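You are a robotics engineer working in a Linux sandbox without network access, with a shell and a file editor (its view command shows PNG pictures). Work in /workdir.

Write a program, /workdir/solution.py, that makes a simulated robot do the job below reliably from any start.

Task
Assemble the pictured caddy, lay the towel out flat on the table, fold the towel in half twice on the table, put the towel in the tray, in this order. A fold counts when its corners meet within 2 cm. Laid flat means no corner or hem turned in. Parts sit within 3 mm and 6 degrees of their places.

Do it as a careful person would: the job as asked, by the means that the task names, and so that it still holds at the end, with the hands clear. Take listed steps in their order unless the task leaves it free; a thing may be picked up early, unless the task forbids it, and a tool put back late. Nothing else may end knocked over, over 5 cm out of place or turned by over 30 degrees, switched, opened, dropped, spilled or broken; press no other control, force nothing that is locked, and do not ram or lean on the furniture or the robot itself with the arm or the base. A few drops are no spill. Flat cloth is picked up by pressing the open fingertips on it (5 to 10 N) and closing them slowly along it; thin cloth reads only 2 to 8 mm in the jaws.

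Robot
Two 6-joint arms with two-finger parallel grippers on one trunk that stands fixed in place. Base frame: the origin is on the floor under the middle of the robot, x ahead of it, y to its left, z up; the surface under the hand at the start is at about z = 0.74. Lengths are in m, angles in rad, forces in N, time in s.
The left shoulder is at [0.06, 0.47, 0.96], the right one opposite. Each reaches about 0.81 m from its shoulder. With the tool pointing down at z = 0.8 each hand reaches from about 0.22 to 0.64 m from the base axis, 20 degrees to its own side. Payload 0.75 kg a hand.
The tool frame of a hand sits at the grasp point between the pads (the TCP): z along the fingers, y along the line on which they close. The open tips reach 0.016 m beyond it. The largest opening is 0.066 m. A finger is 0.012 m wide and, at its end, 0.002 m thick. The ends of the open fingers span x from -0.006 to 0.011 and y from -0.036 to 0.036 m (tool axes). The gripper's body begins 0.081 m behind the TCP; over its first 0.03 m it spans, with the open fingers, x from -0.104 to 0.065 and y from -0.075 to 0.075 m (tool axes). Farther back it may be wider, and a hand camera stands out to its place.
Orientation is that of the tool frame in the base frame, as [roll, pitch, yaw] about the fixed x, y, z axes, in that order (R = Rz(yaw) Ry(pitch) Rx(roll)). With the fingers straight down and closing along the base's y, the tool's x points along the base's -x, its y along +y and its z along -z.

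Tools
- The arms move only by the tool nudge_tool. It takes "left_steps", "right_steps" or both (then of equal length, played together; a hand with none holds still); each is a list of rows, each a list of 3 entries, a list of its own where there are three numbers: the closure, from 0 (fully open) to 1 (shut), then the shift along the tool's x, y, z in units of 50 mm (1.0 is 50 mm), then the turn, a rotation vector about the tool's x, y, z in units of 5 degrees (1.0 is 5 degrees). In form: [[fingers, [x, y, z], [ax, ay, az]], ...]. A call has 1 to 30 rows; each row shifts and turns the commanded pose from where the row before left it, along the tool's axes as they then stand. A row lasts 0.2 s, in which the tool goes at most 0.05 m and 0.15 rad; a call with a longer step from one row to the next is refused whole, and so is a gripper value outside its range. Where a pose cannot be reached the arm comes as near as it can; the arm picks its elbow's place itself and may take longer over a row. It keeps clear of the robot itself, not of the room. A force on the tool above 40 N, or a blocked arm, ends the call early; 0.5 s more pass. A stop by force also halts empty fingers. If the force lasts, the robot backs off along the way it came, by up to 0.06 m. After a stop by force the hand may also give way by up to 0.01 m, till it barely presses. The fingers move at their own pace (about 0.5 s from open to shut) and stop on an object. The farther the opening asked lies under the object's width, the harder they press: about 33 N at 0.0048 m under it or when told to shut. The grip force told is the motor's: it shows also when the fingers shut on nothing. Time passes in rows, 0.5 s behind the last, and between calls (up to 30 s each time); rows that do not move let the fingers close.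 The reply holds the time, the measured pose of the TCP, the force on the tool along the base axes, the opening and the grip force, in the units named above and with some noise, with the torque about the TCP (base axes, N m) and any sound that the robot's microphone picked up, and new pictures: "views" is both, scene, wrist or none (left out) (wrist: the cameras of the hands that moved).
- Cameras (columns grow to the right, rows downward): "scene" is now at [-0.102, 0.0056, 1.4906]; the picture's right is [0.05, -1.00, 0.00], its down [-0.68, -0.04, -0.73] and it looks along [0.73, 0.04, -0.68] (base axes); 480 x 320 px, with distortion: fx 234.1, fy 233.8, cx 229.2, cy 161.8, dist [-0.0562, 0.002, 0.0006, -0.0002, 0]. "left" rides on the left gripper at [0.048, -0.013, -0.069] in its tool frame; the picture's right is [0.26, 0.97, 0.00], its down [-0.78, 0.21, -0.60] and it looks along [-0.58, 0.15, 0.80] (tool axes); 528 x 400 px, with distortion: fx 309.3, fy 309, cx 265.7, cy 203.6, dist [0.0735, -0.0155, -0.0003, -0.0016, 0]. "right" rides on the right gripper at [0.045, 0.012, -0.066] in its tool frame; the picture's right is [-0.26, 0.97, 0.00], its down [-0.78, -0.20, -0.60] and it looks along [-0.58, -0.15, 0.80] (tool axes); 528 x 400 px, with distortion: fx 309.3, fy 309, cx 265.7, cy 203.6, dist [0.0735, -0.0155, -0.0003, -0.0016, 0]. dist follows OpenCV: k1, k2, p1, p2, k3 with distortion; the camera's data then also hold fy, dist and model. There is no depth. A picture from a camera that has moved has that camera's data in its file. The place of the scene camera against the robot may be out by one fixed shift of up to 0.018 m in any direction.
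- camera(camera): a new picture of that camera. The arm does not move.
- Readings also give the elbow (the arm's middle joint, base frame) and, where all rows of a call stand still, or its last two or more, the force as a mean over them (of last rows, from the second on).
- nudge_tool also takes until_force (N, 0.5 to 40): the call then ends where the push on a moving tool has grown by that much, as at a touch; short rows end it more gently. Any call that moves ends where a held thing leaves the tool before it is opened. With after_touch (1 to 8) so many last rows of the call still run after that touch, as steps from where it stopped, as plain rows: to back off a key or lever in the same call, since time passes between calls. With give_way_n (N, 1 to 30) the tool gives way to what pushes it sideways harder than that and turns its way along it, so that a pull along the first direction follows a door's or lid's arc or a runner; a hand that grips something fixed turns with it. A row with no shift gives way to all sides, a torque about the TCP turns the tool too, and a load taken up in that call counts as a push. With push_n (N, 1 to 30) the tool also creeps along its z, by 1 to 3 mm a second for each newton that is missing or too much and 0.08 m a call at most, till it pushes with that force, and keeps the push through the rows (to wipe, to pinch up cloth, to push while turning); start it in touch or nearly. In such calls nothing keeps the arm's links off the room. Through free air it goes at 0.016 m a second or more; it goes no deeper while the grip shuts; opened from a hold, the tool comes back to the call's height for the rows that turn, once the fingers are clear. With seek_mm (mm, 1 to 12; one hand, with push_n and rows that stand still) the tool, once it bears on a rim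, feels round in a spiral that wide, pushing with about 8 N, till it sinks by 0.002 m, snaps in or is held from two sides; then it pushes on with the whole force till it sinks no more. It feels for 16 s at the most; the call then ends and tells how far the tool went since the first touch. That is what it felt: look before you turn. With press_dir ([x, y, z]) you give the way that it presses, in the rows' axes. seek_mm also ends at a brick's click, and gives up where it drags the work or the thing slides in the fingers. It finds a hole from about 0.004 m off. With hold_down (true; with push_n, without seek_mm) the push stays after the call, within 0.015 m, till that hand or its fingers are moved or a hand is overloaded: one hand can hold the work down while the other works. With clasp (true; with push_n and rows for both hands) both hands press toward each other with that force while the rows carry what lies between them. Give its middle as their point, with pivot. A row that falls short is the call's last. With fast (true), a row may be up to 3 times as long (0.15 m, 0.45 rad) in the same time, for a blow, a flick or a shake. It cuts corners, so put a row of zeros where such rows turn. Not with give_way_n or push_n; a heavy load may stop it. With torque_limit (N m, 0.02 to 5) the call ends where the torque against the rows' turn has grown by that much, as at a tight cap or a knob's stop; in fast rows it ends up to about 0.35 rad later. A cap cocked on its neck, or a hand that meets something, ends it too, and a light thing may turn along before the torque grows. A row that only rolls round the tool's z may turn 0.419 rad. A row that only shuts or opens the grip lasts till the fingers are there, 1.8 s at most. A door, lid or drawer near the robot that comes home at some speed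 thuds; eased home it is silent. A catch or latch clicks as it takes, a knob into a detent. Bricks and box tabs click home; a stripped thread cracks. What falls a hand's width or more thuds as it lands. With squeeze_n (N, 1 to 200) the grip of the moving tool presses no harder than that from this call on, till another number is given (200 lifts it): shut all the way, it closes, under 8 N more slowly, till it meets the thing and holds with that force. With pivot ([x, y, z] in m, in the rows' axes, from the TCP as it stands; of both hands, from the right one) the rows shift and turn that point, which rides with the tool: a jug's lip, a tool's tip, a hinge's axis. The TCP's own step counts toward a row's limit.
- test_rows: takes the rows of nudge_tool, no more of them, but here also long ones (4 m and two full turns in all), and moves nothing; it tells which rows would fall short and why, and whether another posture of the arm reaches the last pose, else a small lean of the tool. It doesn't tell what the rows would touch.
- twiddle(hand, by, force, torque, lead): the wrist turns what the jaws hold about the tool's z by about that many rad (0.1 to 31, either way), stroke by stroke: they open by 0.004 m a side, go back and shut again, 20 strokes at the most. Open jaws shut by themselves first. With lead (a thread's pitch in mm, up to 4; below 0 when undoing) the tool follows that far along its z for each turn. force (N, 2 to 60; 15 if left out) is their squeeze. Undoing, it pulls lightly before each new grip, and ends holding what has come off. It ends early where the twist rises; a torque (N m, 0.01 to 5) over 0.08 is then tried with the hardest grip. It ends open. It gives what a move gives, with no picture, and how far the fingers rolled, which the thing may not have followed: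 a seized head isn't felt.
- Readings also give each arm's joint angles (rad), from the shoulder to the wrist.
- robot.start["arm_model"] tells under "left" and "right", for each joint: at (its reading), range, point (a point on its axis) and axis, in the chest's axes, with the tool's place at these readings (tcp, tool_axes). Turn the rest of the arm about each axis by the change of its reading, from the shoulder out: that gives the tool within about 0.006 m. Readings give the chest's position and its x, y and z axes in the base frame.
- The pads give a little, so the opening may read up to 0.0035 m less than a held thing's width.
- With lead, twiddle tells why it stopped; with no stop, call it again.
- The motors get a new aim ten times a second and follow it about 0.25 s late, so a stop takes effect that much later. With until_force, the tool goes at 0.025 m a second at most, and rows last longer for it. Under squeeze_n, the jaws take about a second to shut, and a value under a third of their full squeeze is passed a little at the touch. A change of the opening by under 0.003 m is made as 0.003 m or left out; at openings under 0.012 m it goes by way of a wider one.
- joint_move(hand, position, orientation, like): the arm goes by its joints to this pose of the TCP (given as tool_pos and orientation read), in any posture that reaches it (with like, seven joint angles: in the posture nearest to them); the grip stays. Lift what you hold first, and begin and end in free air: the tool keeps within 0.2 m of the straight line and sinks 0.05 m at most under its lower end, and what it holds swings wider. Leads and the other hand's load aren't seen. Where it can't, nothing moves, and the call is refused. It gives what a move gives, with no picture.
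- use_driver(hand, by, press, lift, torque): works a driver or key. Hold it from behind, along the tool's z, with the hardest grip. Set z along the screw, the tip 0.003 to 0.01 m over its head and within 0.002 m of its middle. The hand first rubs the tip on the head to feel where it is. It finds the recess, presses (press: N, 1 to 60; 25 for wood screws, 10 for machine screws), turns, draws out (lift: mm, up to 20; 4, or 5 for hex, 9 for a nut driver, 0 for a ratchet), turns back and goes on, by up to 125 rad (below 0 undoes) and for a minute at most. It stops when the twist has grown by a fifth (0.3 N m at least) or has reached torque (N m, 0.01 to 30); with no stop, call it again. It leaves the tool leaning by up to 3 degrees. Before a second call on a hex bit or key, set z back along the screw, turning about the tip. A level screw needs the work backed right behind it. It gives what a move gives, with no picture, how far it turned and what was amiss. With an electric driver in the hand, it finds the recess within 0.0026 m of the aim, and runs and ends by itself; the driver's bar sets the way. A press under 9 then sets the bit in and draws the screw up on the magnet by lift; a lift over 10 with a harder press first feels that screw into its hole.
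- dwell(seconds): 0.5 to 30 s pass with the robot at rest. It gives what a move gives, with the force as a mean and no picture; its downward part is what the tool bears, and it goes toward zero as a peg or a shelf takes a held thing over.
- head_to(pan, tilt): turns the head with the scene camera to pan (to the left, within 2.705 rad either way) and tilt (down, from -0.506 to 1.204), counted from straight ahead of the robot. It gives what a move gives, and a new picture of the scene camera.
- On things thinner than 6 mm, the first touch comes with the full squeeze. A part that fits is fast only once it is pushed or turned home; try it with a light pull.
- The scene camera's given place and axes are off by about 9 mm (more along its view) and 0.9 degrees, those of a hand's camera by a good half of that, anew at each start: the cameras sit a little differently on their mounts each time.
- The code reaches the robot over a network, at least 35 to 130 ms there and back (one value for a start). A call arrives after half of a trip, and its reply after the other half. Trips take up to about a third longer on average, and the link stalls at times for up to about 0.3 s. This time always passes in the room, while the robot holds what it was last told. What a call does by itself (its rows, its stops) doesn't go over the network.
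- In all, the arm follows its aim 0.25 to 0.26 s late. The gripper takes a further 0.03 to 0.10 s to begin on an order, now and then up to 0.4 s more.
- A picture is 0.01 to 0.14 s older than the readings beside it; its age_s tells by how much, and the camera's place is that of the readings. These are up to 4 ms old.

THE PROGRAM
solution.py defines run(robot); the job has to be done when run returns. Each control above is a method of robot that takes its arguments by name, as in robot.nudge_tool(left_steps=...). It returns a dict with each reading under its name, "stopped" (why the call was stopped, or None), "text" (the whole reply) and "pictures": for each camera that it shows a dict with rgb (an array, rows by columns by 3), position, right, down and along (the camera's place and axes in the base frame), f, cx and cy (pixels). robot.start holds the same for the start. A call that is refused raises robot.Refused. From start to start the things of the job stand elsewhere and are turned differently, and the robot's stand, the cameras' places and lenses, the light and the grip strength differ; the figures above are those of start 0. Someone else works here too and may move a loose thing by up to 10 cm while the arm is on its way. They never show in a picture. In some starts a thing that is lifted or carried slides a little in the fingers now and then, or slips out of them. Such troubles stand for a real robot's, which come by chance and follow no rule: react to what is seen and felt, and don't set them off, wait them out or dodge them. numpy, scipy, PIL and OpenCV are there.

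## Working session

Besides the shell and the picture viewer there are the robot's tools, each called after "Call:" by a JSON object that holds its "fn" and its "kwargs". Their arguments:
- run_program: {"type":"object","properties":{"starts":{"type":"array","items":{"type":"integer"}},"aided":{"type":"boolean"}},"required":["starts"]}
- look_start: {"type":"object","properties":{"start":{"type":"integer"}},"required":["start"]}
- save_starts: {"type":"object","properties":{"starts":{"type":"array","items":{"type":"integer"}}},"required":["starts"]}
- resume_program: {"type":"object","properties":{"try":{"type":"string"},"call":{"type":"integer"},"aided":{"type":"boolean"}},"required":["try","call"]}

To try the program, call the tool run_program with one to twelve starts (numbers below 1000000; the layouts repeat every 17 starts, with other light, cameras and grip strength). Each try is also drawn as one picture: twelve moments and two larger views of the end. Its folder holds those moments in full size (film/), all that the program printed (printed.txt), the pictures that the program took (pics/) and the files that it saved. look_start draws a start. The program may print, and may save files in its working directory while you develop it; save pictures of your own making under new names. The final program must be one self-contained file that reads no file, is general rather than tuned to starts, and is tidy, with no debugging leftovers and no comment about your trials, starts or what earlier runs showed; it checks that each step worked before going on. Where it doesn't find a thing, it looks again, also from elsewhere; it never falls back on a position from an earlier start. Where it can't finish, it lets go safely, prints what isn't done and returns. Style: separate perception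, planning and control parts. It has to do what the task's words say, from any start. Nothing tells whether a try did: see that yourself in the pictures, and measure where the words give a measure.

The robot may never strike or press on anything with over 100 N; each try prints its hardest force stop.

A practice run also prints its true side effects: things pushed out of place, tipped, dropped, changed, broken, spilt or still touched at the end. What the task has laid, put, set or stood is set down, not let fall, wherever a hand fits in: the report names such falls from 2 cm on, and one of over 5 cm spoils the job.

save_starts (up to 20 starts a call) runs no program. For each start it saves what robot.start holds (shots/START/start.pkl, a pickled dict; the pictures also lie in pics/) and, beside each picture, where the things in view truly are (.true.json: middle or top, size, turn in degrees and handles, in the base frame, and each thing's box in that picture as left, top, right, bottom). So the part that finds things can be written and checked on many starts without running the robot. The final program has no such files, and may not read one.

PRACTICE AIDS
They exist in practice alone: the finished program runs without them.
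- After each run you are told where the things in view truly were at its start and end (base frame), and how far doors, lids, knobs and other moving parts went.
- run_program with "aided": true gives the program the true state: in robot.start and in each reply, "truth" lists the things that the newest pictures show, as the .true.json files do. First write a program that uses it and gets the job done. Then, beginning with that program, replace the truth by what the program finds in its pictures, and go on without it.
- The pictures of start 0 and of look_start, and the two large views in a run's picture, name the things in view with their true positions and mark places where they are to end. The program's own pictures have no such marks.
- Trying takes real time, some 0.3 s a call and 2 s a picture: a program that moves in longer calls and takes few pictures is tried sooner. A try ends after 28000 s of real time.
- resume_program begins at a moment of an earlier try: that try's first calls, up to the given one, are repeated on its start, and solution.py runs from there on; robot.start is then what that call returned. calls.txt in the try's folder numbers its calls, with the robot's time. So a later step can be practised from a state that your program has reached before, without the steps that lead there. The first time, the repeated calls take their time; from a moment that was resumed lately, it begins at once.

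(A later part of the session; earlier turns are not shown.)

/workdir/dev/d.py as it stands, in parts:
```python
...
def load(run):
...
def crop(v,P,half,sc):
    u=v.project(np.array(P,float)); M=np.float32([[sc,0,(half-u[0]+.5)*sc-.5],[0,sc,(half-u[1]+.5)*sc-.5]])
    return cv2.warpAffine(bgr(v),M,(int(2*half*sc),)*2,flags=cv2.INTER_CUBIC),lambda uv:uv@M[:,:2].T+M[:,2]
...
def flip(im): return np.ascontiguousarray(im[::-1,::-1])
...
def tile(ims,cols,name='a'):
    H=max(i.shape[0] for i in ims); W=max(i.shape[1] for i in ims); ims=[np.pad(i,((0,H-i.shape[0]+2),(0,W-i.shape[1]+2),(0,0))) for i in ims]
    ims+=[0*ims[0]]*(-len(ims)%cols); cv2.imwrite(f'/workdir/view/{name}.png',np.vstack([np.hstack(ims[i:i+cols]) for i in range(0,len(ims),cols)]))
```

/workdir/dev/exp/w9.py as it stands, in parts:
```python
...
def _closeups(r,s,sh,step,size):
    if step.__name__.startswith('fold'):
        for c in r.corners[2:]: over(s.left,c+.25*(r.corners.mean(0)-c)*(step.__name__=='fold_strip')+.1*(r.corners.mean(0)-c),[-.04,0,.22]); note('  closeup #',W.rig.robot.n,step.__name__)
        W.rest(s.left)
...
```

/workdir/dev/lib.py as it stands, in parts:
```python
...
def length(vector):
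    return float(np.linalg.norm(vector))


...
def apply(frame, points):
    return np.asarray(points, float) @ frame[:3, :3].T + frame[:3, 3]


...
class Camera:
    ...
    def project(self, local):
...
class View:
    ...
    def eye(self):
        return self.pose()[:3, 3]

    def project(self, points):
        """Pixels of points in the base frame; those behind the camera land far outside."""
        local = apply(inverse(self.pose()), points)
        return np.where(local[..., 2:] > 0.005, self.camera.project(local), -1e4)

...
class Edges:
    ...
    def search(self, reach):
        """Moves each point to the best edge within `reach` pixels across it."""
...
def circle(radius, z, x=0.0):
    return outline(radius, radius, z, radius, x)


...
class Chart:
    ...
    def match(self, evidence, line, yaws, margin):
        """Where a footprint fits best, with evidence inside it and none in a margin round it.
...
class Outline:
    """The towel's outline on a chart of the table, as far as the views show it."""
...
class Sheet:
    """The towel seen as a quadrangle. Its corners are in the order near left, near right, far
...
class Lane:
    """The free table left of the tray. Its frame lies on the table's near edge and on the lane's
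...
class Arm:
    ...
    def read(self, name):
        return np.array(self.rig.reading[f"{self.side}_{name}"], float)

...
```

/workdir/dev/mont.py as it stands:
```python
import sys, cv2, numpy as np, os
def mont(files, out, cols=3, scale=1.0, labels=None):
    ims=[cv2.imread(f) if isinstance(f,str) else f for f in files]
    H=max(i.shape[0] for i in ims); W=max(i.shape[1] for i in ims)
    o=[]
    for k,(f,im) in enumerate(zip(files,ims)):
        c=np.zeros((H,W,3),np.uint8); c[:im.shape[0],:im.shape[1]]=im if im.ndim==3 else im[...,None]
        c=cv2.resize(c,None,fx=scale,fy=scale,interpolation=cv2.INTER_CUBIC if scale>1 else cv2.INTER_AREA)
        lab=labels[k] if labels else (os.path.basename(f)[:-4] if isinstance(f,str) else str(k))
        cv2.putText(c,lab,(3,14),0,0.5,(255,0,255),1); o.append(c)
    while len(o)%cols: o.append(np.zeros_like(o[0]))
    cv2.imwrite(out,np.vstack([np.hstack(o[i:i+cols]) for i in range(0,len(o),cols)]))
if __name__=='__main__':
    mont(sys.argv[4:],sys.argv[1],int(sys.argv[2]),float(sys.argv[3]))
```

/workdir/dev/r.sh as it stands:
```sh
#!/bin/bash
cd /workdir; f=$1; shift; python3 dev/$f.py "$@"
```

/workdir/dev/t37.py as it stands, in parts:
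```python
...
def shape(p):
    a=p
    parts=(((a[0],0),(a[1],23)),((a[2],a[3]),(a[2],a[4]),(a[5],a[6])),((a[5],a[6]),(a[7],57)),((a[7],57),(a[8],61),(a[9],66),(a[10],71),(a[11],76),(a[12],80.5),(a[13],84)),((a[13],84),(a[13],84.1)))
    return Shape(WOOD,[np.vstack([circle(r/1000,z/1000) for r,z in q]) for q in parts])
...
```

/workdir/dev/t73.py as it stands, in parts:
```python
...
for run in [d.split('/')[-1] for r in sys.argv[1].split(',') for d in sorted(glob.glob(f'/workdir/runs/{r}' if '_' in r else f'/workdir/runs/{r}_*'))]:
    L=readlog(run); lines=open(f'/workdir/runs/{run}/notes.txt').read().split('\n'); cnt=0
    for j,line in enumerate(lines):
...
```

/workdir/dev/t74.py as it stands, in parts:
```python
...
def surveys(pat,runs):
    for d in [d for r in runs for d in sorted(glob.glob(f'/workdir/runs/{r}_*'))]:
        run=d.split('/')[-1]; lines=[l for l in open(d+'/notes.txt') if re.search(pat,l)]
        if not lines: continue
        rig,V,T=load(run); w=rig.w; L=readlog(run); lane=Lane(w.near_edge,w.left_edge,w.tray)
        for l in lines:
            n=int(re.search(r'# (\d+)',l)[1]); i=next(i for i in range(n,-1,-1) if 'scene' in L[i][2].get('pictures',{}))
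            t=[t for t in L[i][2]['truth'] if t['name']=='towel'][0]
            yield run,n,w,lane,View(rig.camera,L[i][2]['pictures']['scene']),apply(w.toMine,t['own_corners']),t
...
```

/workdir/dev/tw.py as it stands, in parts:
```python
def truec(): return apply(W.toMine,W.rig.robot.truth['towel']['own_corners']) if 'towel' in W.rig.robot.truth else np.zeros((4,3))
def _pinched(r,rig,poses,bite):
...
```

View /workdir/view/b.png

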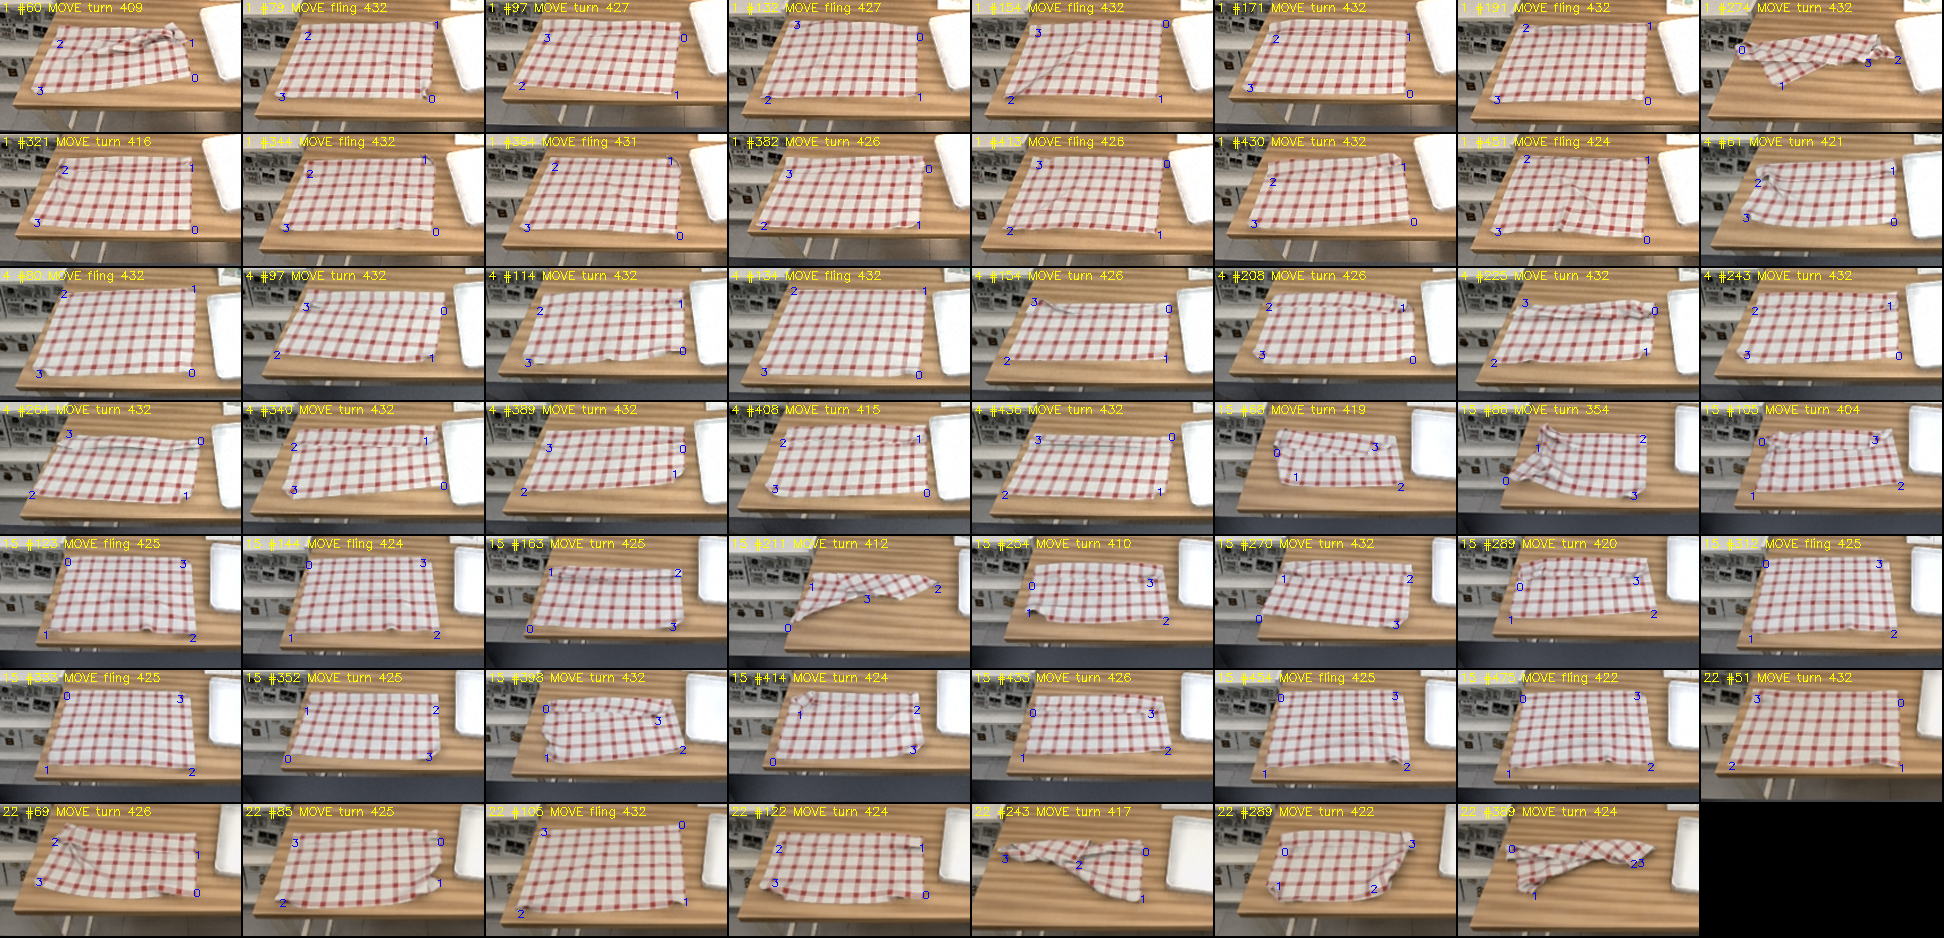

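View /workdir/view/a.png

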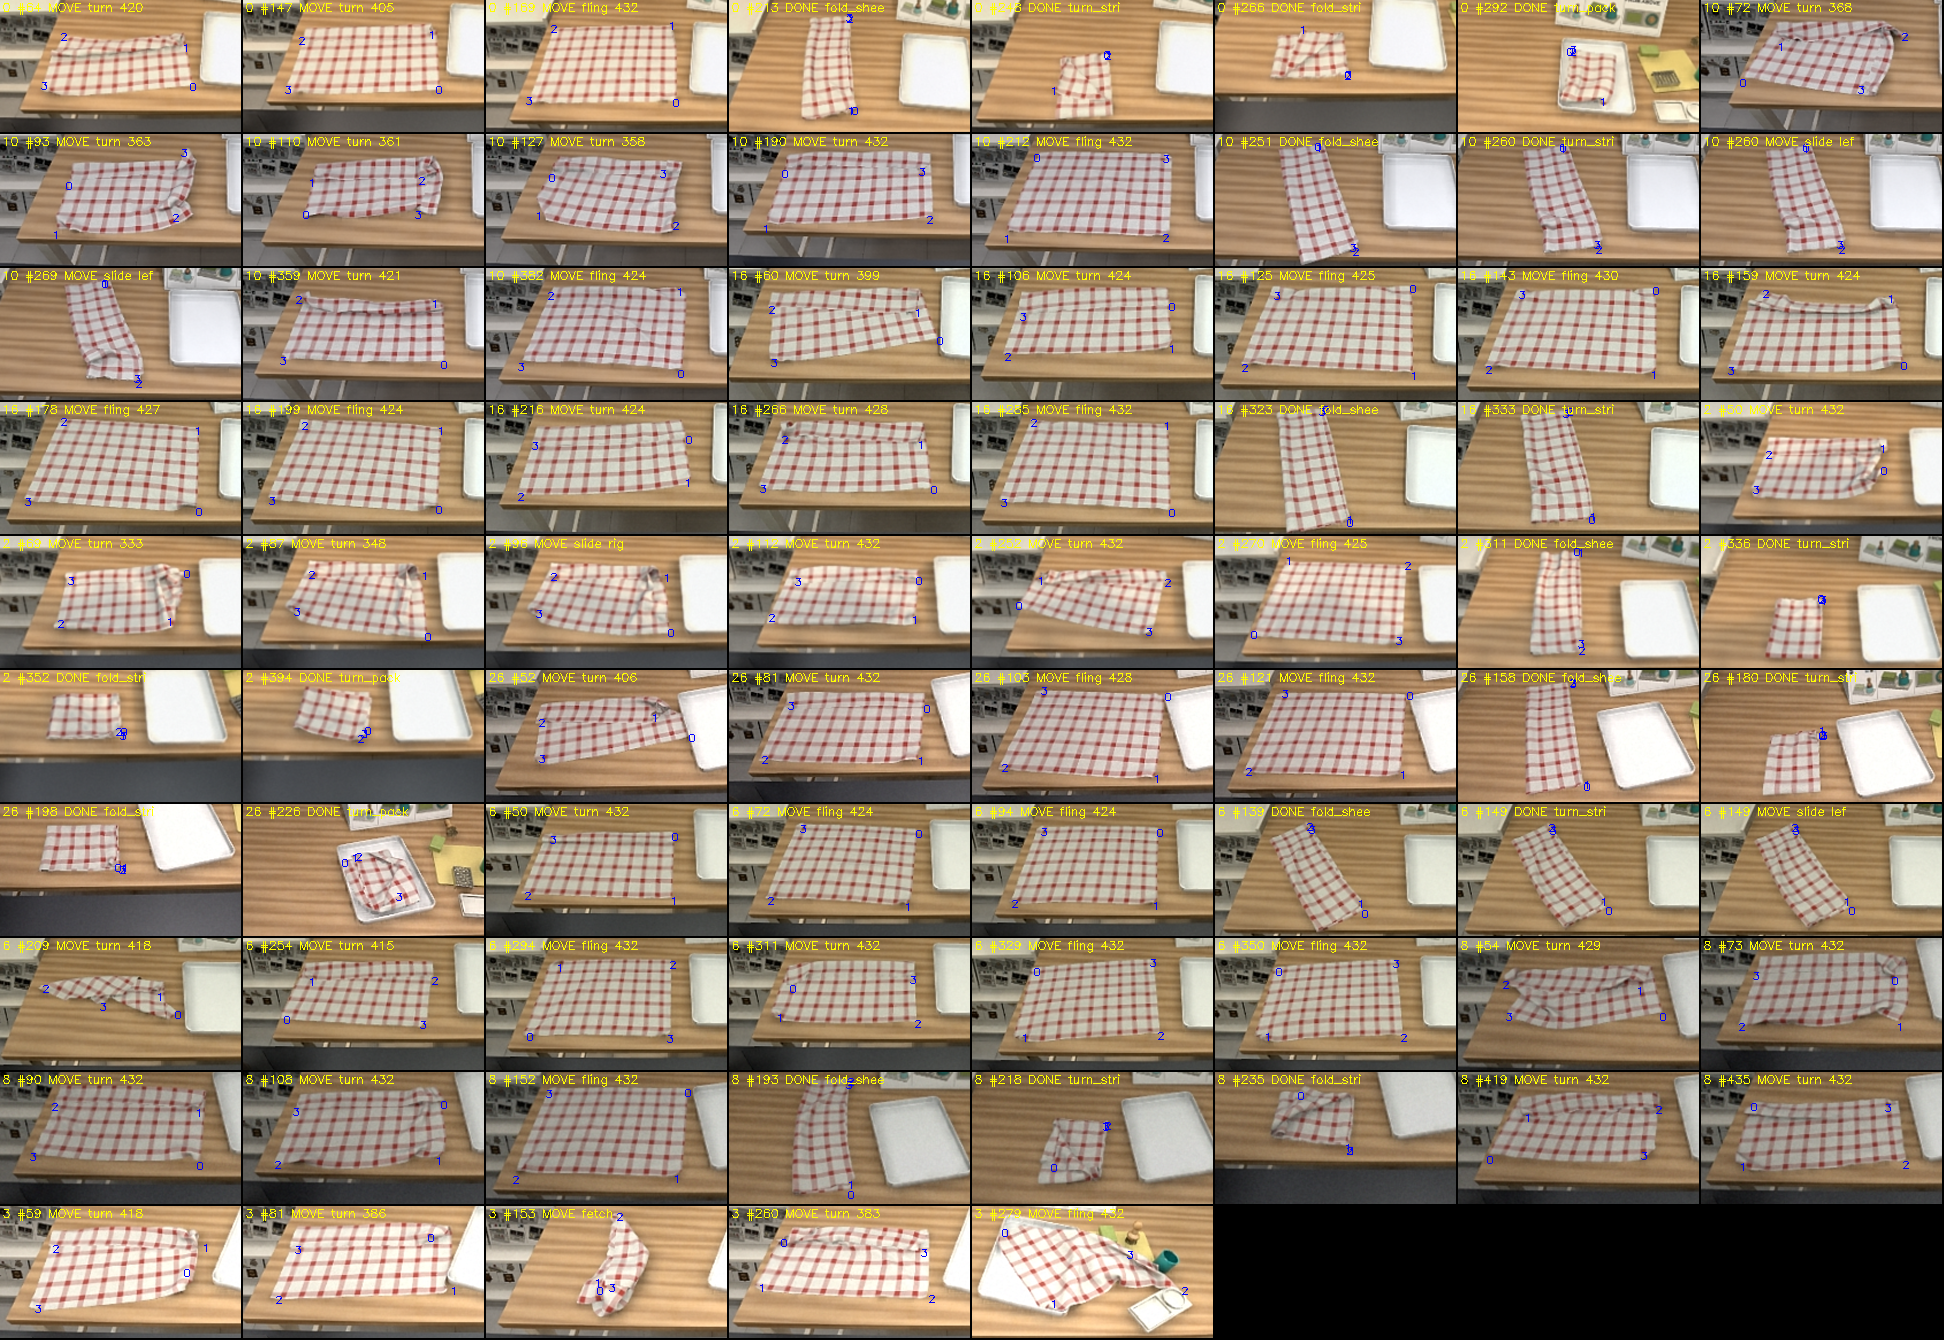

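```bash
cd /workdir && for s in 0 10 6 8 2; do echo "== $s"; awk '/^FLAT/{p=1} p{print} /DONE turn_strip/{p=0}' runs/051_start$s/notes.txt | grep -v 'hem \|closeup\|stop #' | cut -c1-230 | head -24; done
```

```text
== 0
FLAT # 169 t 390 {} 0.99
  sheet [465, 322, 467, 325] yaw 1 flaw 10 blunt [7, 5, 7, 5] ang [89, 91, 83, 100] area 1.01
  pinch # 181 l [30, -6] at [306, 422] ax 1 lean 10 w 0.0016 c 3 [-1, 14, 19] []
  pinch # 182 r [30, -6] at [311, -5] ax -179 lean 5 w 0.0014 c 0 [0, -15, -1] []
  far # 189 [[448, 448], [462, -13]] guess [[441, 438], [441, -24]] true [[320, -23], [441, -11], [448, 448], [323, 438]]
  before wipe # 191 t 424 [[438, -12, 9], [446, -16, 18], [448, 448, 1], [424, 447, 24]] open 0.51 top 0.768
   tips [[424, 430, 7], [438, 3, 12]]
survey # 195 t 435 [[459, -6, 11], [444, -14, 21], [448, 448, 1], [438, 446, 4]] open 0.51 top 0.762
  sheet [484, 159, 464, 162] yaw 3 flaw 16 blunt [11, 4, 8, 6] ang [75, 103, 92, 89] area 0.51
DONE fold_sheet # 195 t 435 {'10': [17, 20], '32': [10, 11]} 0.51
survey # 213 t 490 [[315, 72, 9], [306, 84, 20], [760, 120, 1], [762, 125, 2]] open 0.5 top 0.76
  sheet [172, 453, 162, 475] yaw 8 flaw 9 blunt [5, 6, 5, 11] ang [108, 99, 97, 68] area 0.5
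DONE turn_strip # 213 t 490 {'10': [15, 19], '32': [5, 5]} 0.5
== 10
FLAT # 212 t 500 {} 0.99
  sheet [474, 329, 477, 329] yaw -1 flaw 8 blunt [5, 7, 6, 4] ang [105, 94, 102, 100] area 1.02
  pinch # 219 l [38, -6] at [356, 473] ax -1 lean 3 w 0.0018 c 1 [-2, 2, 1] []
  pinch # 220 r [38, -6] at [345, 36] ax 179 lean 4 w 0.0018 c 2 [-1, -12, 17] []
  far # 227 [[512, 502], [518, 30]] guess [[498, 488], [496, 16]] true [[503, 499], [377, 476], [376, 21], [504, 40]]
  before wipe # 229 t 533 [[509, 504, 1], [482, 487, 12], [488, 30, 24], [502, 41, 11]] open 0.52 top 0.783
   tips [[483, 484, 9], [487, 42, 14]]
survey # 234 t 545 [[510, 502, 1], [502, 484, 14], [507, 33, 12], [502, 41, 10]] open 0.51 top 0.757
  sheet [481, 170, 478, 160] yaw -1 flaw 13 blunt [5, 4, 5, 4] ang [87, 94, 94, 112] area 0.51
DONE fold_sheet # 234 t 545 {'10': [20, 24], '32': [9, 10]} 0.51
survey # 251 t 609 [[772, 166, 1], [753, 162, 13], [321, 20, 9], [332, 28, 10]] open 0.51 top 0.757
  sheet [169, 469, 165, 454] yaw 11 flaw 17 blunt [1, 6, 7, 7] ang [108, 107, 103, 76] area 0.5
DONE turn_strip # 251 t 609 {'10': [19, 23], '32': [14, 14]} 0.51
== 6
FLAT # 94 t 222 {} 0.98
  sheet [463, 322, 476, 328] yaw 0 flaw 9 blunt [4, 6, 4, 7] ang [94, 101, 98, 86] area 1.01
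  pinch # 104 l [38, -6] at [297, 425] ax -2 lean 9 w 0.0027 c 2 [-2, 23, 12] []
  pinch # 105 r [38, -6] at [294, -2] ax 178 lean 3 w 0.0018 c 1 [-1, 3, 3] []
  far # 112 [[445, 457], [464, -3]] guess [[445, 441], [443, -20]] true [[450, -20], [324, 2], [322, 448], [441, 450]]
  before wipe # 114 t 255 [[449, -20, 1], [431, 13, 16], [413, 462, 16], [441, 450, 1]] open 0.49 top 0.775
   tips [[416, 437, 8], [431, 11, 11]]
survey # 119 t 266 [[449, -20, 1], [454, 12, 13], [439, 457, 16], [442, 452, 1]] open 0.5 top 0.761
  sheet [475, 163, 485, 171] yaw 3 flaw 13 blunt [6, 5, 4, 8] ang [91, 91, 118, 70] area 0.51
DONE fold_sheet # 119 t 266 {'10': [32, 35], '32': [6, 16]} 0.5
RETRY # 130 a move ended early: stopped in row 24 (left hand): the force on the tool passed its limit at 40 N (the readings are from after the stop); the commanded pose is now the measured one <- advance turn_strip turn_round drag
survey # 139 t 320 [[308, 53, 1], [336, 66, 13], [718, 304, 14], [714, 300, 1]] open 0.51 top 0.758
  sheet [157, 492, 168, 469] yaw 33 flaw 10 blunt [1, 4, 5, 7] ang [121, 111, 92, 91] area 0.51
DONE turn_strip # 139 t 320 {'10': [31, 33], '32': [6, 14]} 0.51
FLAT # 388 t 910 {} 0.99
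  sheet [472, 326, 474, 339] yaw -6 flaw 9 blunt [7, 7, 4, 5] ang [80, 108, 99, 109] area 1.02
  pinch # 395 l [38, -6] at [318, 432] ax -6 lean 9 w 0.0024 c 0 [-1, 5, 8] []
  pinch # 396 r [38, -6] at [286, -5] ax 174 lean 3 w 0.0021 c 3 [-1, 16, 9] []
  far # 403 [[449, 445], [452, -28]] guess [[445, 443], [443, -29]] true [[323, 436], [445, 428], [447, -28], [320, -5]]
  before wipe # 405 t 941 [[418, 432, 16], [446, 428, 1], [451, -30, 1], [415, -12, 13]] open 0.52 top 0.77
   tips [[419, 426, 8], [416, -27, 3]]
survey # 409 t 956 [[436, 439, 12], [448, 435, 1], [461, -28, 1], [444, -15, 13]] open 0.51 top 0.755
  sheet [488, 166, 478, 171] yaw 1 flaw 9 blunt [6, 5, 5, 6] ang [86, 84, 93, 100] area 0.52
DONE fold_sheet # 409 t 956 {'10': [13, 17], '32': [21, 25]} 0.51
== 8
FLAT # 152 t 355 {} 0.99
  sheet [462, 343, 482, 327] yaw -1 flaw 9 blunt [3, 7, 5, 7] ang [103, 108, 96, 88] area 1.03
  pinch # 161 l [30, -6] at [315, 479] ax -2 lean 12 w 0.002 c 2 [-2, 16, 5] []
  pinch # 162 r [30, -6] at [305, 51] ax 178 lean 5 w 0.002 c 1 [-1, -2, 1] []
  far # 169 [[447, 519], [481, 58]] guess [[452, 494], [451, 32]] true [[469, 37], [331, 48], [330, 497], [439, 511]]
  before wipe # 171 t 391 [[469, 37, 2], [456, 71, 18], [423, 518, 8], [439, 511, 1]] open 0.48 top 0.782
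   tips [[426, 502, 7], [457, 72, 14]]
survey # 176 t 402 [[468, 37, 2], [471, 66, 11], [442, 512, 17], [439, 513, 1]] open 0.5 top 0.758
  sheet [480, 142, 482, 164] yaw 2 flaw 24 blunt [7, 3, 5, 4] ang [75, 94, 126, 83] area 0.51
DONE fold_sheet # 176 t 402 {'10': [29, 31], '32': [3, 16]} 0.5
survey # 193 t 463 [[307, 52, 2], [334, 53, 11], [762, 71, 16], [762, 79, 1]] open 0.48 top 0.763
  sheet [178, 462, 159, 480] yaw 5 flaw 22 blunt [5, 3, 6, 6] ang [101, 113, 80, 74] area 0.51
DONE turn_strip # 193 t 463 {'10': [27, 28], '32': [8, 17]} 0.48
== 2
FLAT # 270 t 700 {} 1.0
  sheet [477, 323, 475, 330] yaw -3 flaw 10 blunt [4, 4, 5, 5] ang [87, 106, 96, 89] area 1.02
  pinch # 280 l [38, -6] at [308, 454] ax -4 lean 12 w 0.0015 c 0 [-2, 13, 16] []
  pinch # 281 r [38, -6] at [287, 14] ax 176 lean 3 w 0.0018 c 3 [1, 0, 1] []
  far # 288 [[457, 469], [457, -6]] guess [[441, 473], [443, -2]] true [[321, 471], [453, 461], [443, -8], [324, 15]]
  before wipe # 290 t 729 [[425, 468, 19], [454, 459, 10], [445, -12, 1], [426, 10, 11]] open 0.51 top 0.769
   tips [[427, 453, 8], [426, 10, 7]]
survey # 294 t 740 [[440, 464, 11], [454, 460, 6], [447, -11, 1], [445, 9, 13]] open 0.51 top 0.757
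  sheet [481, 153, 484, 166] yaw 0 flaw 11 blunt [9, 3, 5, 8] ang [74, 97, 103, 94] area 0.51
DONE fold_sheet # 294 t 740 {'10': [15, 15], '32': [20, 23]} 0.51
survey # 311 t 794 [[769, 115, 9], [766, 101, 6], [297, 68, 1], [316, 72, 13]] open 0.5 top 0.763
  sheet [170, 474, 161, 472] yaw 4 flaw 19 blunt [7, 4, 6, 13] ang [101, 102, 97, 62] area 0.52
DONE turn_strip # 311 t 794 {'10': [14, 15], '32': [19, 23]} 0.5
```

```bash
cd /workdir && cat > dev/t80.py <<'E'
# t80.py RUNS pattern cols scale: the hand pictures named by 'closeup #' notes, with the true corners
from d import *
import re,glob
ims=[]; sc=float(sys.argv[4])
for run in [d.split('/')[-1] for r in sys.argv[1].split(',') for d in sorted(glob.glob(f'/workdir/runs/{r}' if '_' in r else f'/workdir/runs/{r}_*'))]:
    ns=[int(m[1]) for l in open(f'/workdir/runs/{run}/notes.txt') if (m:=re.search(r'closeup # (\d+)',l)) and re.search(sys.argv[2],l)]
    if not ns: continue
    rig,V,T=load(run)
    for n in ns:
        v=[v for v in V['left']+V['right'] if v.call<=n]; v=max(v,key=lambda v:v.call)
        c=apply(rig.w.toMine,v.truth['towel']['own_corners']); uv=v.project(c)
        k=[i for i in range(4) if 0<uv[i,0]<528 and 0<uv[i,1]<400]; k=sorted(k,key=lambda i:length(c[i]-v.eye()))[:1] or [0]
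        im,f=crop(v,c[k[0]],70,sc); im=flip(im)
        for i in range(4):
            u=im.shape[0]-1-f(uv[i]); cv2.circle(im,tuple(u.astype(int)),2,(255,0,0),-1); cv2.putText(im,f'{i}:{(c[i,2]-.74)*1000:.0f}',tuple((u+[4,-4]).astype(int)),0,.4,(255,0,0))
        cv2.putText(im,f'{run.split("start")[1]} #{n}',(2,11),0,.45,(0,0,0)); ims.append(im)
tile(ims,int(sys.argv[3]))
E
dev/r.sh t80 051 fold_sheet 6 2.1
```

```text
(no output)
```

View /workdir/view/a.png

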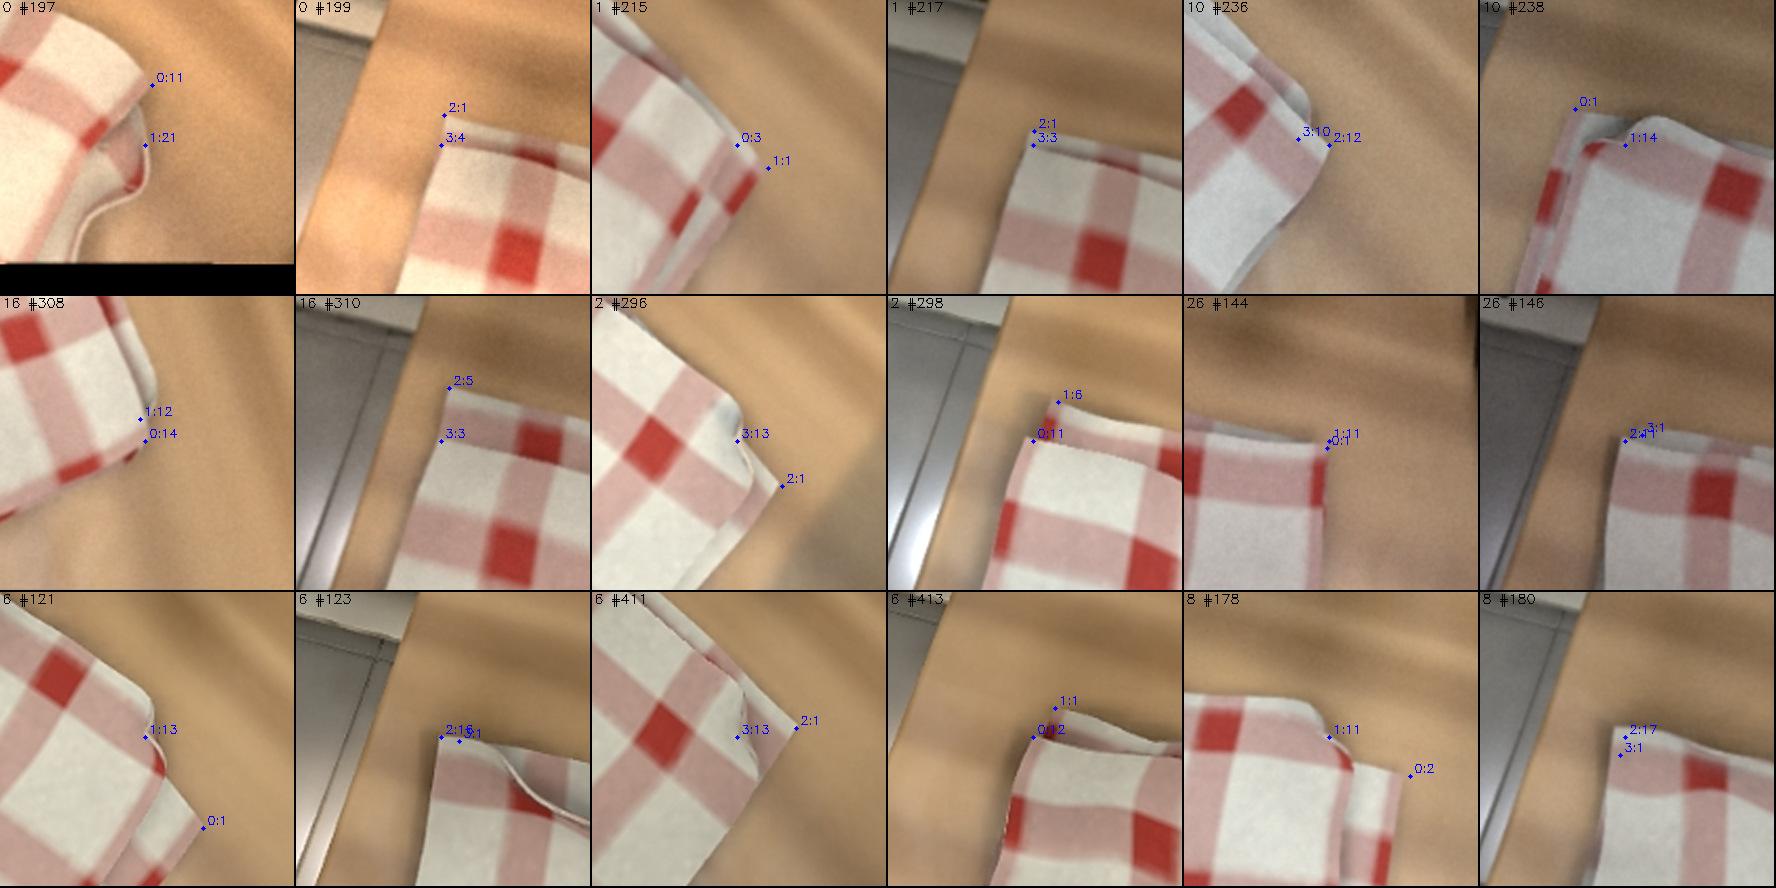

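```bash
cd /workdir && cat dev/wrap.py | head -70; cat > dev/t81.py <<'E'
# t81.py RUNS: after each fling: the four corners (top view, from the scene picture) with the true corner and its height
from d import *
import re,glob
ims=[]
for run in [d.split('/')[-1] for r in sys.argv[1].split(',') for d in sorted(glob.glob(f'/workdir/runs/{r}' if '_' in r else f'/workdir/runs/{r}_*'))]:
    lines=open(f'/workdir/runs/{run}/notes.txt').read().split('\n'); ns=[]
    for j,line in enumerate(lines):
        if re.search(sys.argv[2],line) and (m:=next((m for l in lines[j:] if (m:=re.match(r'survey # (\d+)',l))),None)): ns.append(int(m[1]))
    if not ns: continue
    rig,V,T=load(run); w=rig.w; lane=Lane(w.near_edge,w.left_edge,w.tray)
    for n in ns:
        v=max([v for v in V['scene'] if v.call<=n],key=lambda v:v.call); c=apply(w.toMine,v.truth['towel']['own_corners'])
        try: o=Outline([v],lane.chart,w); s=Sheet(o)
        except Failure: continue
        k=[np.linalg.norm(c[:,:2]-q,axis=1).argmin() for q in s.corners]; c=c[k]
        sides=np.linalg.norm(np.roll(c,-1,0)-c,axis=1)[:]-[.468,.33]*2
        print(run[9:],n,'flat' if s.flat else '    ','open',v.truth['towel']['lies_open'],'true sides',np.round(sides*1000).astype(int),'z',np.round((c[:,2]-.74)*1000).astype(int),'seen',np.round((s.sides-[.468,.33]*2)*1000).astype(int),'blunt',[round(t.bluntness*1000) for t in s.tips],'flaw',round(s.flaw*1000))
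E
dev/r.sh t81 051 'MOVE fling'
```

```text
import pickle, time, traceback, os
np.set_printoptions(precision=4,suppress=True,linewidth=200)
def note(*a):
    with open('notes.txt','a') as f: print(*a,file=f)
LIMIT=[1e9,1e9]; T0=time.time()
class Log:
    def __init__(s,robot):
        s.r=robot; s.Refused=robot.Refused; s.start=robot.start; s.n=0; s.truth={}; s.f=open('log.pkl','wb'); s.put('start',{},robot.start)
    def put(s,n,k,r):
        pickle.dump((n,k,r),s.f); s.f.flush()
        for t in r.get('truth',[]): s.truth[t['name']]=t
    def __getattr__(s,n):
        def f(**k):
            t=time.time(); r=getattr(s.r,n)(**k); r['wall']=time.time()-t; s.n+=1; s.put(n,k,r)
            if r.get('t',0)>LIMIT[0] or time.time()-T0>LIMIT[1]: raise RuntimeError('time limit')
            if r.get('stopped'): note('  stop #',s.n,r['stopped'][:70])
            return r
        return f
def guarded(fn):
    def run(robot):
        cv2.setNumThreads(1); t=time.time()
        try: fn(Log(robot))
        except Exception as e: note(traceback.format_exc()); print('EXC',repr(e)[:100])
        note('wall',round(time.time()-t),'cpu',round(time.process_time()))
    return run
def unknowns_of(rig): return rig.left.model.unknowns+rig.right.model.unknowns+[rig.camera.mount]
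def save_state(w,key):
    rig=w.rig; pickle.dump(([u.value for u in unknowns_of(rig)],[b.pose() for b in (w.tray,w.near_edge,w.left_edge)],w.toMine,rig.camera.seat,rig.camera.wood),open(key,'wb'))
def load_state(w,key):
    rig=w.rig; vals,poses,w.toMine,rig.camera.seat,rig.camera.wood=pickle.load(open(key,'rb'))
    for u,v in zip(unknowns_of(rig),vals): u.value[:]=v
    w.tray,w.near_edge,w.left_edge=[Body(s,p) for s,p in zip((TRAY,TABLE_EDGE,TABLE_EDGE),poses)]
def setup(robot,fresh=False):
    global W
    num=os.getcwd().split('start')[-1]; key='/workdir/dev/cache/h%s.pkl'%num; k0='/workdir/dev/cache/start_%s.pkl'%num; now=robot.start
    if now['t']>0: robot.start=pickle.load(open(k0,'rb'))
    else: pickle.dump(now,open(k0,'wb'))
    rig=Rig(robot); W=w=Workplace(rig); rig.reading.update(now); w.number=int(num)
    for a in (rig.left,rig.right): a.opening=0. if a.read('gripper_force')>3 or a.width<.001 else min(a.width+.0003,OPENING)
    if os.path.exists(key) and not fresh:
        if now['t']==0: rig.aim_head(); w.rest(rig.left,rig.right)
        load_state(w,key); w.leaflet=Body(LEAFLET,pickle.load(open(key+'l','rb'))) if os.path.exists(key+'l') else spot_leaflet(rig.look())
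    else:
        w.calibrate(); note('cal',[round(b.support,2) for b in (w.tray,w.near_edge,w.left_edge)])
        R=rot_z(w.near_edge.yaw-np.pi); w.toMine=np.eye(4); t=robot.truth.get('tray') or robot.truth.get('towel tray')
        if t: w.toMine=pose(R,w.tray.place-R@point(t.get('centre') or t['top'],TABLE))
        save_state(w,key); pickle.dump(w.leaflet.pose(),open(key+'l','wb'))
    return rig,w
def corners(w,tag='',look=True):
    if 'towel' not in w.rig.robot.truth: return note(tag,'#',w.rig.robot.n)
    if look: w.rig.look()
    t=w.rig.robot.truth['towel']; c=apply(w.toMine,t['own_corners'])
    note(tag,'#',w.rig.robot.n,'t',round(w.rig.reading['t']),((c-[0,0,TABLE])*1000).round().astype(int).tolist(),'open',t.get('lies_open'),'top',t['top_z'])
    return c
def after(owner,name,fn):
    old=owner[name] if isinstance(owner,dict) else getattr(owner,name)
    def new(*a,**k):
        r=old(*a,**k); fn(r,*a,**k); return r
    if isinstance(owner,dict): owner[name]=new
    else: setattr(owner,name,new)
mm=lambda x:np.round(np.array(x)*1000).astype(int).tolist()
0 169 flat open 0.99 true sides [-12 -12  -4  -2] z [13  5 25  1] seen [-3 -8 -1 -5] blunt [7, 5, 7, 5] flaw 10
1 79      open 0.93 true sides [-13  -4   5 -63] z [11  5  1  1] seen [-11  -6  13 -26] blunt [5, 7, 6, 7] flaw 9
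1 132      open 0.92 true sides [ -7 -74   5   3] z [4 8 1 1] seen [ -3 -38   5  -4] blunt [2, 4, 5, 7] flaw 15
1 154      open 0.93 true sides [-15   6   5 -45] z [4 8 1 6] seen [-11   5  11 -24] blunt [6, 4, 4, 8] flaw 16
1 191 flat open 0.96 true sides [-14   2   0  -1] z [14  1  1  2] seen [-8 -2  7  1] blunt [3, 5, 6, 7] flaw 10
1 344      open 0.88 true sides [-14 -31 -49 -87] z [18  3 23  3] seen [-10  -9  -5 -35] blunt [5, 5, 3, 3] flaw 14
1 364      open 0.89 true sides [ -5 -30 -43 -64] z [12  1 23  1] seen [ -3 -34  -5 -24] blunt [5, 5, 4, 5] flaw 22
1 413      open 0.9 true sides [-11 -25   1 -47] z [5 1 1 7] seen [-13 -14  15 -15] blunt [4, 4, 4, 8] flaw 14
1 451      open 0.96 true sides [-18  -2  -8   1] z [13  1 13  1] seen [-15  10   5   5] blunt [5, 5, 6, 4] flaw 22
10 212 flat open 0.99 true sides [-11 -13  -6   1] z [ 1 13 11  1] seen [ 6 -1  9 -1] blunt [5, 7, 6, 4] flaw 8
10 382      open 0.93 true sides [-10  -8 -12 -32] z [ 8  5 11  1] seen [  1   7   4 -22] blunt [4, 4, 5, 5] flaw 13
10 400      open 0.97 true sides [ -4  -6 -11  -3] z [ 9  4 12  2] seen [ 4  7 11  2] blunt [4, 4, 3, 3] flaw 15
15 123      open 0.98 true sides [-14 -21 -13   3] z [17 12 19  1] seen [-1 -4  8 -8] blunt [4, 6, 5, 4] flaw 14
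15 144      open 0.98 true sides [-12 -19 -15   4] z [13  7 18  1] seen [-2 -6 10 -5] blunt [5, 7, 6, 4] flaw 13
15 312      open 0.98 true sides [-15 -24 -18   3] z [ 1 10 13  1] seen [ 2 -7 10 -6] blunt [5, 6, 6, 5] flaw 14
15 333      open 0.98 true sides [-10 -23 -19  -3] z [ 1 10 14  1] seen [ 10 -10   8  -9] blunt [6, 4, 4, 5] flaw 11
15 454      open 0.97 true sides [-19 -23 -14   7] z [ 1  9 20  1] seen [-9 -4  8  1] blunt [5, 7, 4, 5] flaw 16
15 475      open 0.97 true sides [-20 -23 -13   4] z [ 1 12 20  1] seen [-5 -4  9 -6] blunt [5, 5, 5, 4] flaw 14
16 125      open 0.92 true sides [  1   3  -8 -46] z [1 1 9 1] seen [  3  12   0 -15] blunt [5, 5, 6, 7] flaw 25
16 143      open 0.92 true sides [ -9  -8 -12 -33] z [ 1  1 11  1] seen [  4  12  -6 -25] blunt [3, 6, 6, 9] flaw 15
16 178      open 0.99 true sides [  1 -28  -4   3] z [13  1 10  1] seen [ 11 -42   7   2] blunt [2, 3, 5, 5] flaw 28
16 199      open 0.97 true sides [ -7 -32  -7 -19] z [13  1 10  2] seen [  1 -28   9  -8] blunt [3, 4, 5, 7] flaw 18
16 285 flat open 0.97 true sides [-5 -4 -8  2] z [12  3 12  4] seen [3 0 2 5] blunt [4, 6, 7, 5] flaw 9
2 270 flat open 1.0 true sides [-9 -8  2  0] z [4 1 1 5] seen [ 9 -7  7  0] blunt [4, 4, 5, 5] flaw 10
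22 105      open 0.98 true sides [ -6 -30   8  -8] z [ 1  1 13  1] seen [  4 -30  10 -23] blunt [14, 4, 5, 5] flaw 32
26 103      open 1.0 true sides [-7  3 -2 -1] z [ 4 13  1  1] seen [ 4  9 46 -1] blunt [7, 5, 5444, 6] flaw 33
26 121 flat open 0.99 true sides [-7  2  4  0] z [ 2 17  1  1] seen [ 0 -1 13 -2] blunt [5, 4, 5, 6] flaw 7
4 80      open 0.99 true sides [-25  -6   1  -6] z [ 1  6 19  2] seen [ -1   5  12 -31] blunt [8, 3, 5, 5] flaw 27
4 134      open 0.98 true sides [-18 -18   8  -4] z [ 1  3 18  1] seen [-1 -7 10 -5] blunt [8, 5, 4, 5] flaw 13
6 72      open 0.97 true sides [-20  -7   6   1] z [1 1 1 1] seen [ -7 -16  11   4] blunt [4, 5, 6, 9] flaw 10
6 94 flat open 0.98 true sides [-16  -5   5  -1] z [8 1 1 1] seen [-5 -8  8 -2] blunt [4, 6, 4, 7] flaw 9
6 294      open 0.98 true sides [-20   0 -11 -10] z [12  1  1  1] seen [-1 -8 12 -4] blunt [9, 4, 6, 7] flaw 14
6 329      open 0.98 true sides [-33  -3   2 -18] z [20  1 13  1] seen [  0  -7  -3 -22] blunt [4, 5, 5, 1] flaw 18
6 350      open 0.98 true sides [-34  -2   1 -20] z [23  1 13  1] seen [  4  -3  13 -21] blunt [4, 6, 6, 4] flaw 14
6 388 flat open 0.99 true sides [-14 -12  -3   0] z [3 1 1 1] seen [ 4 -4  6  9] blunt [7, 7, 4, 5] flaw 9
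8 152 flat open 0.99 true sides [-23  -4  10   5] z [1 1 2 1] seen [-6 13 14 -3] blunt [3, 7, 5, 7] flaw 9
```

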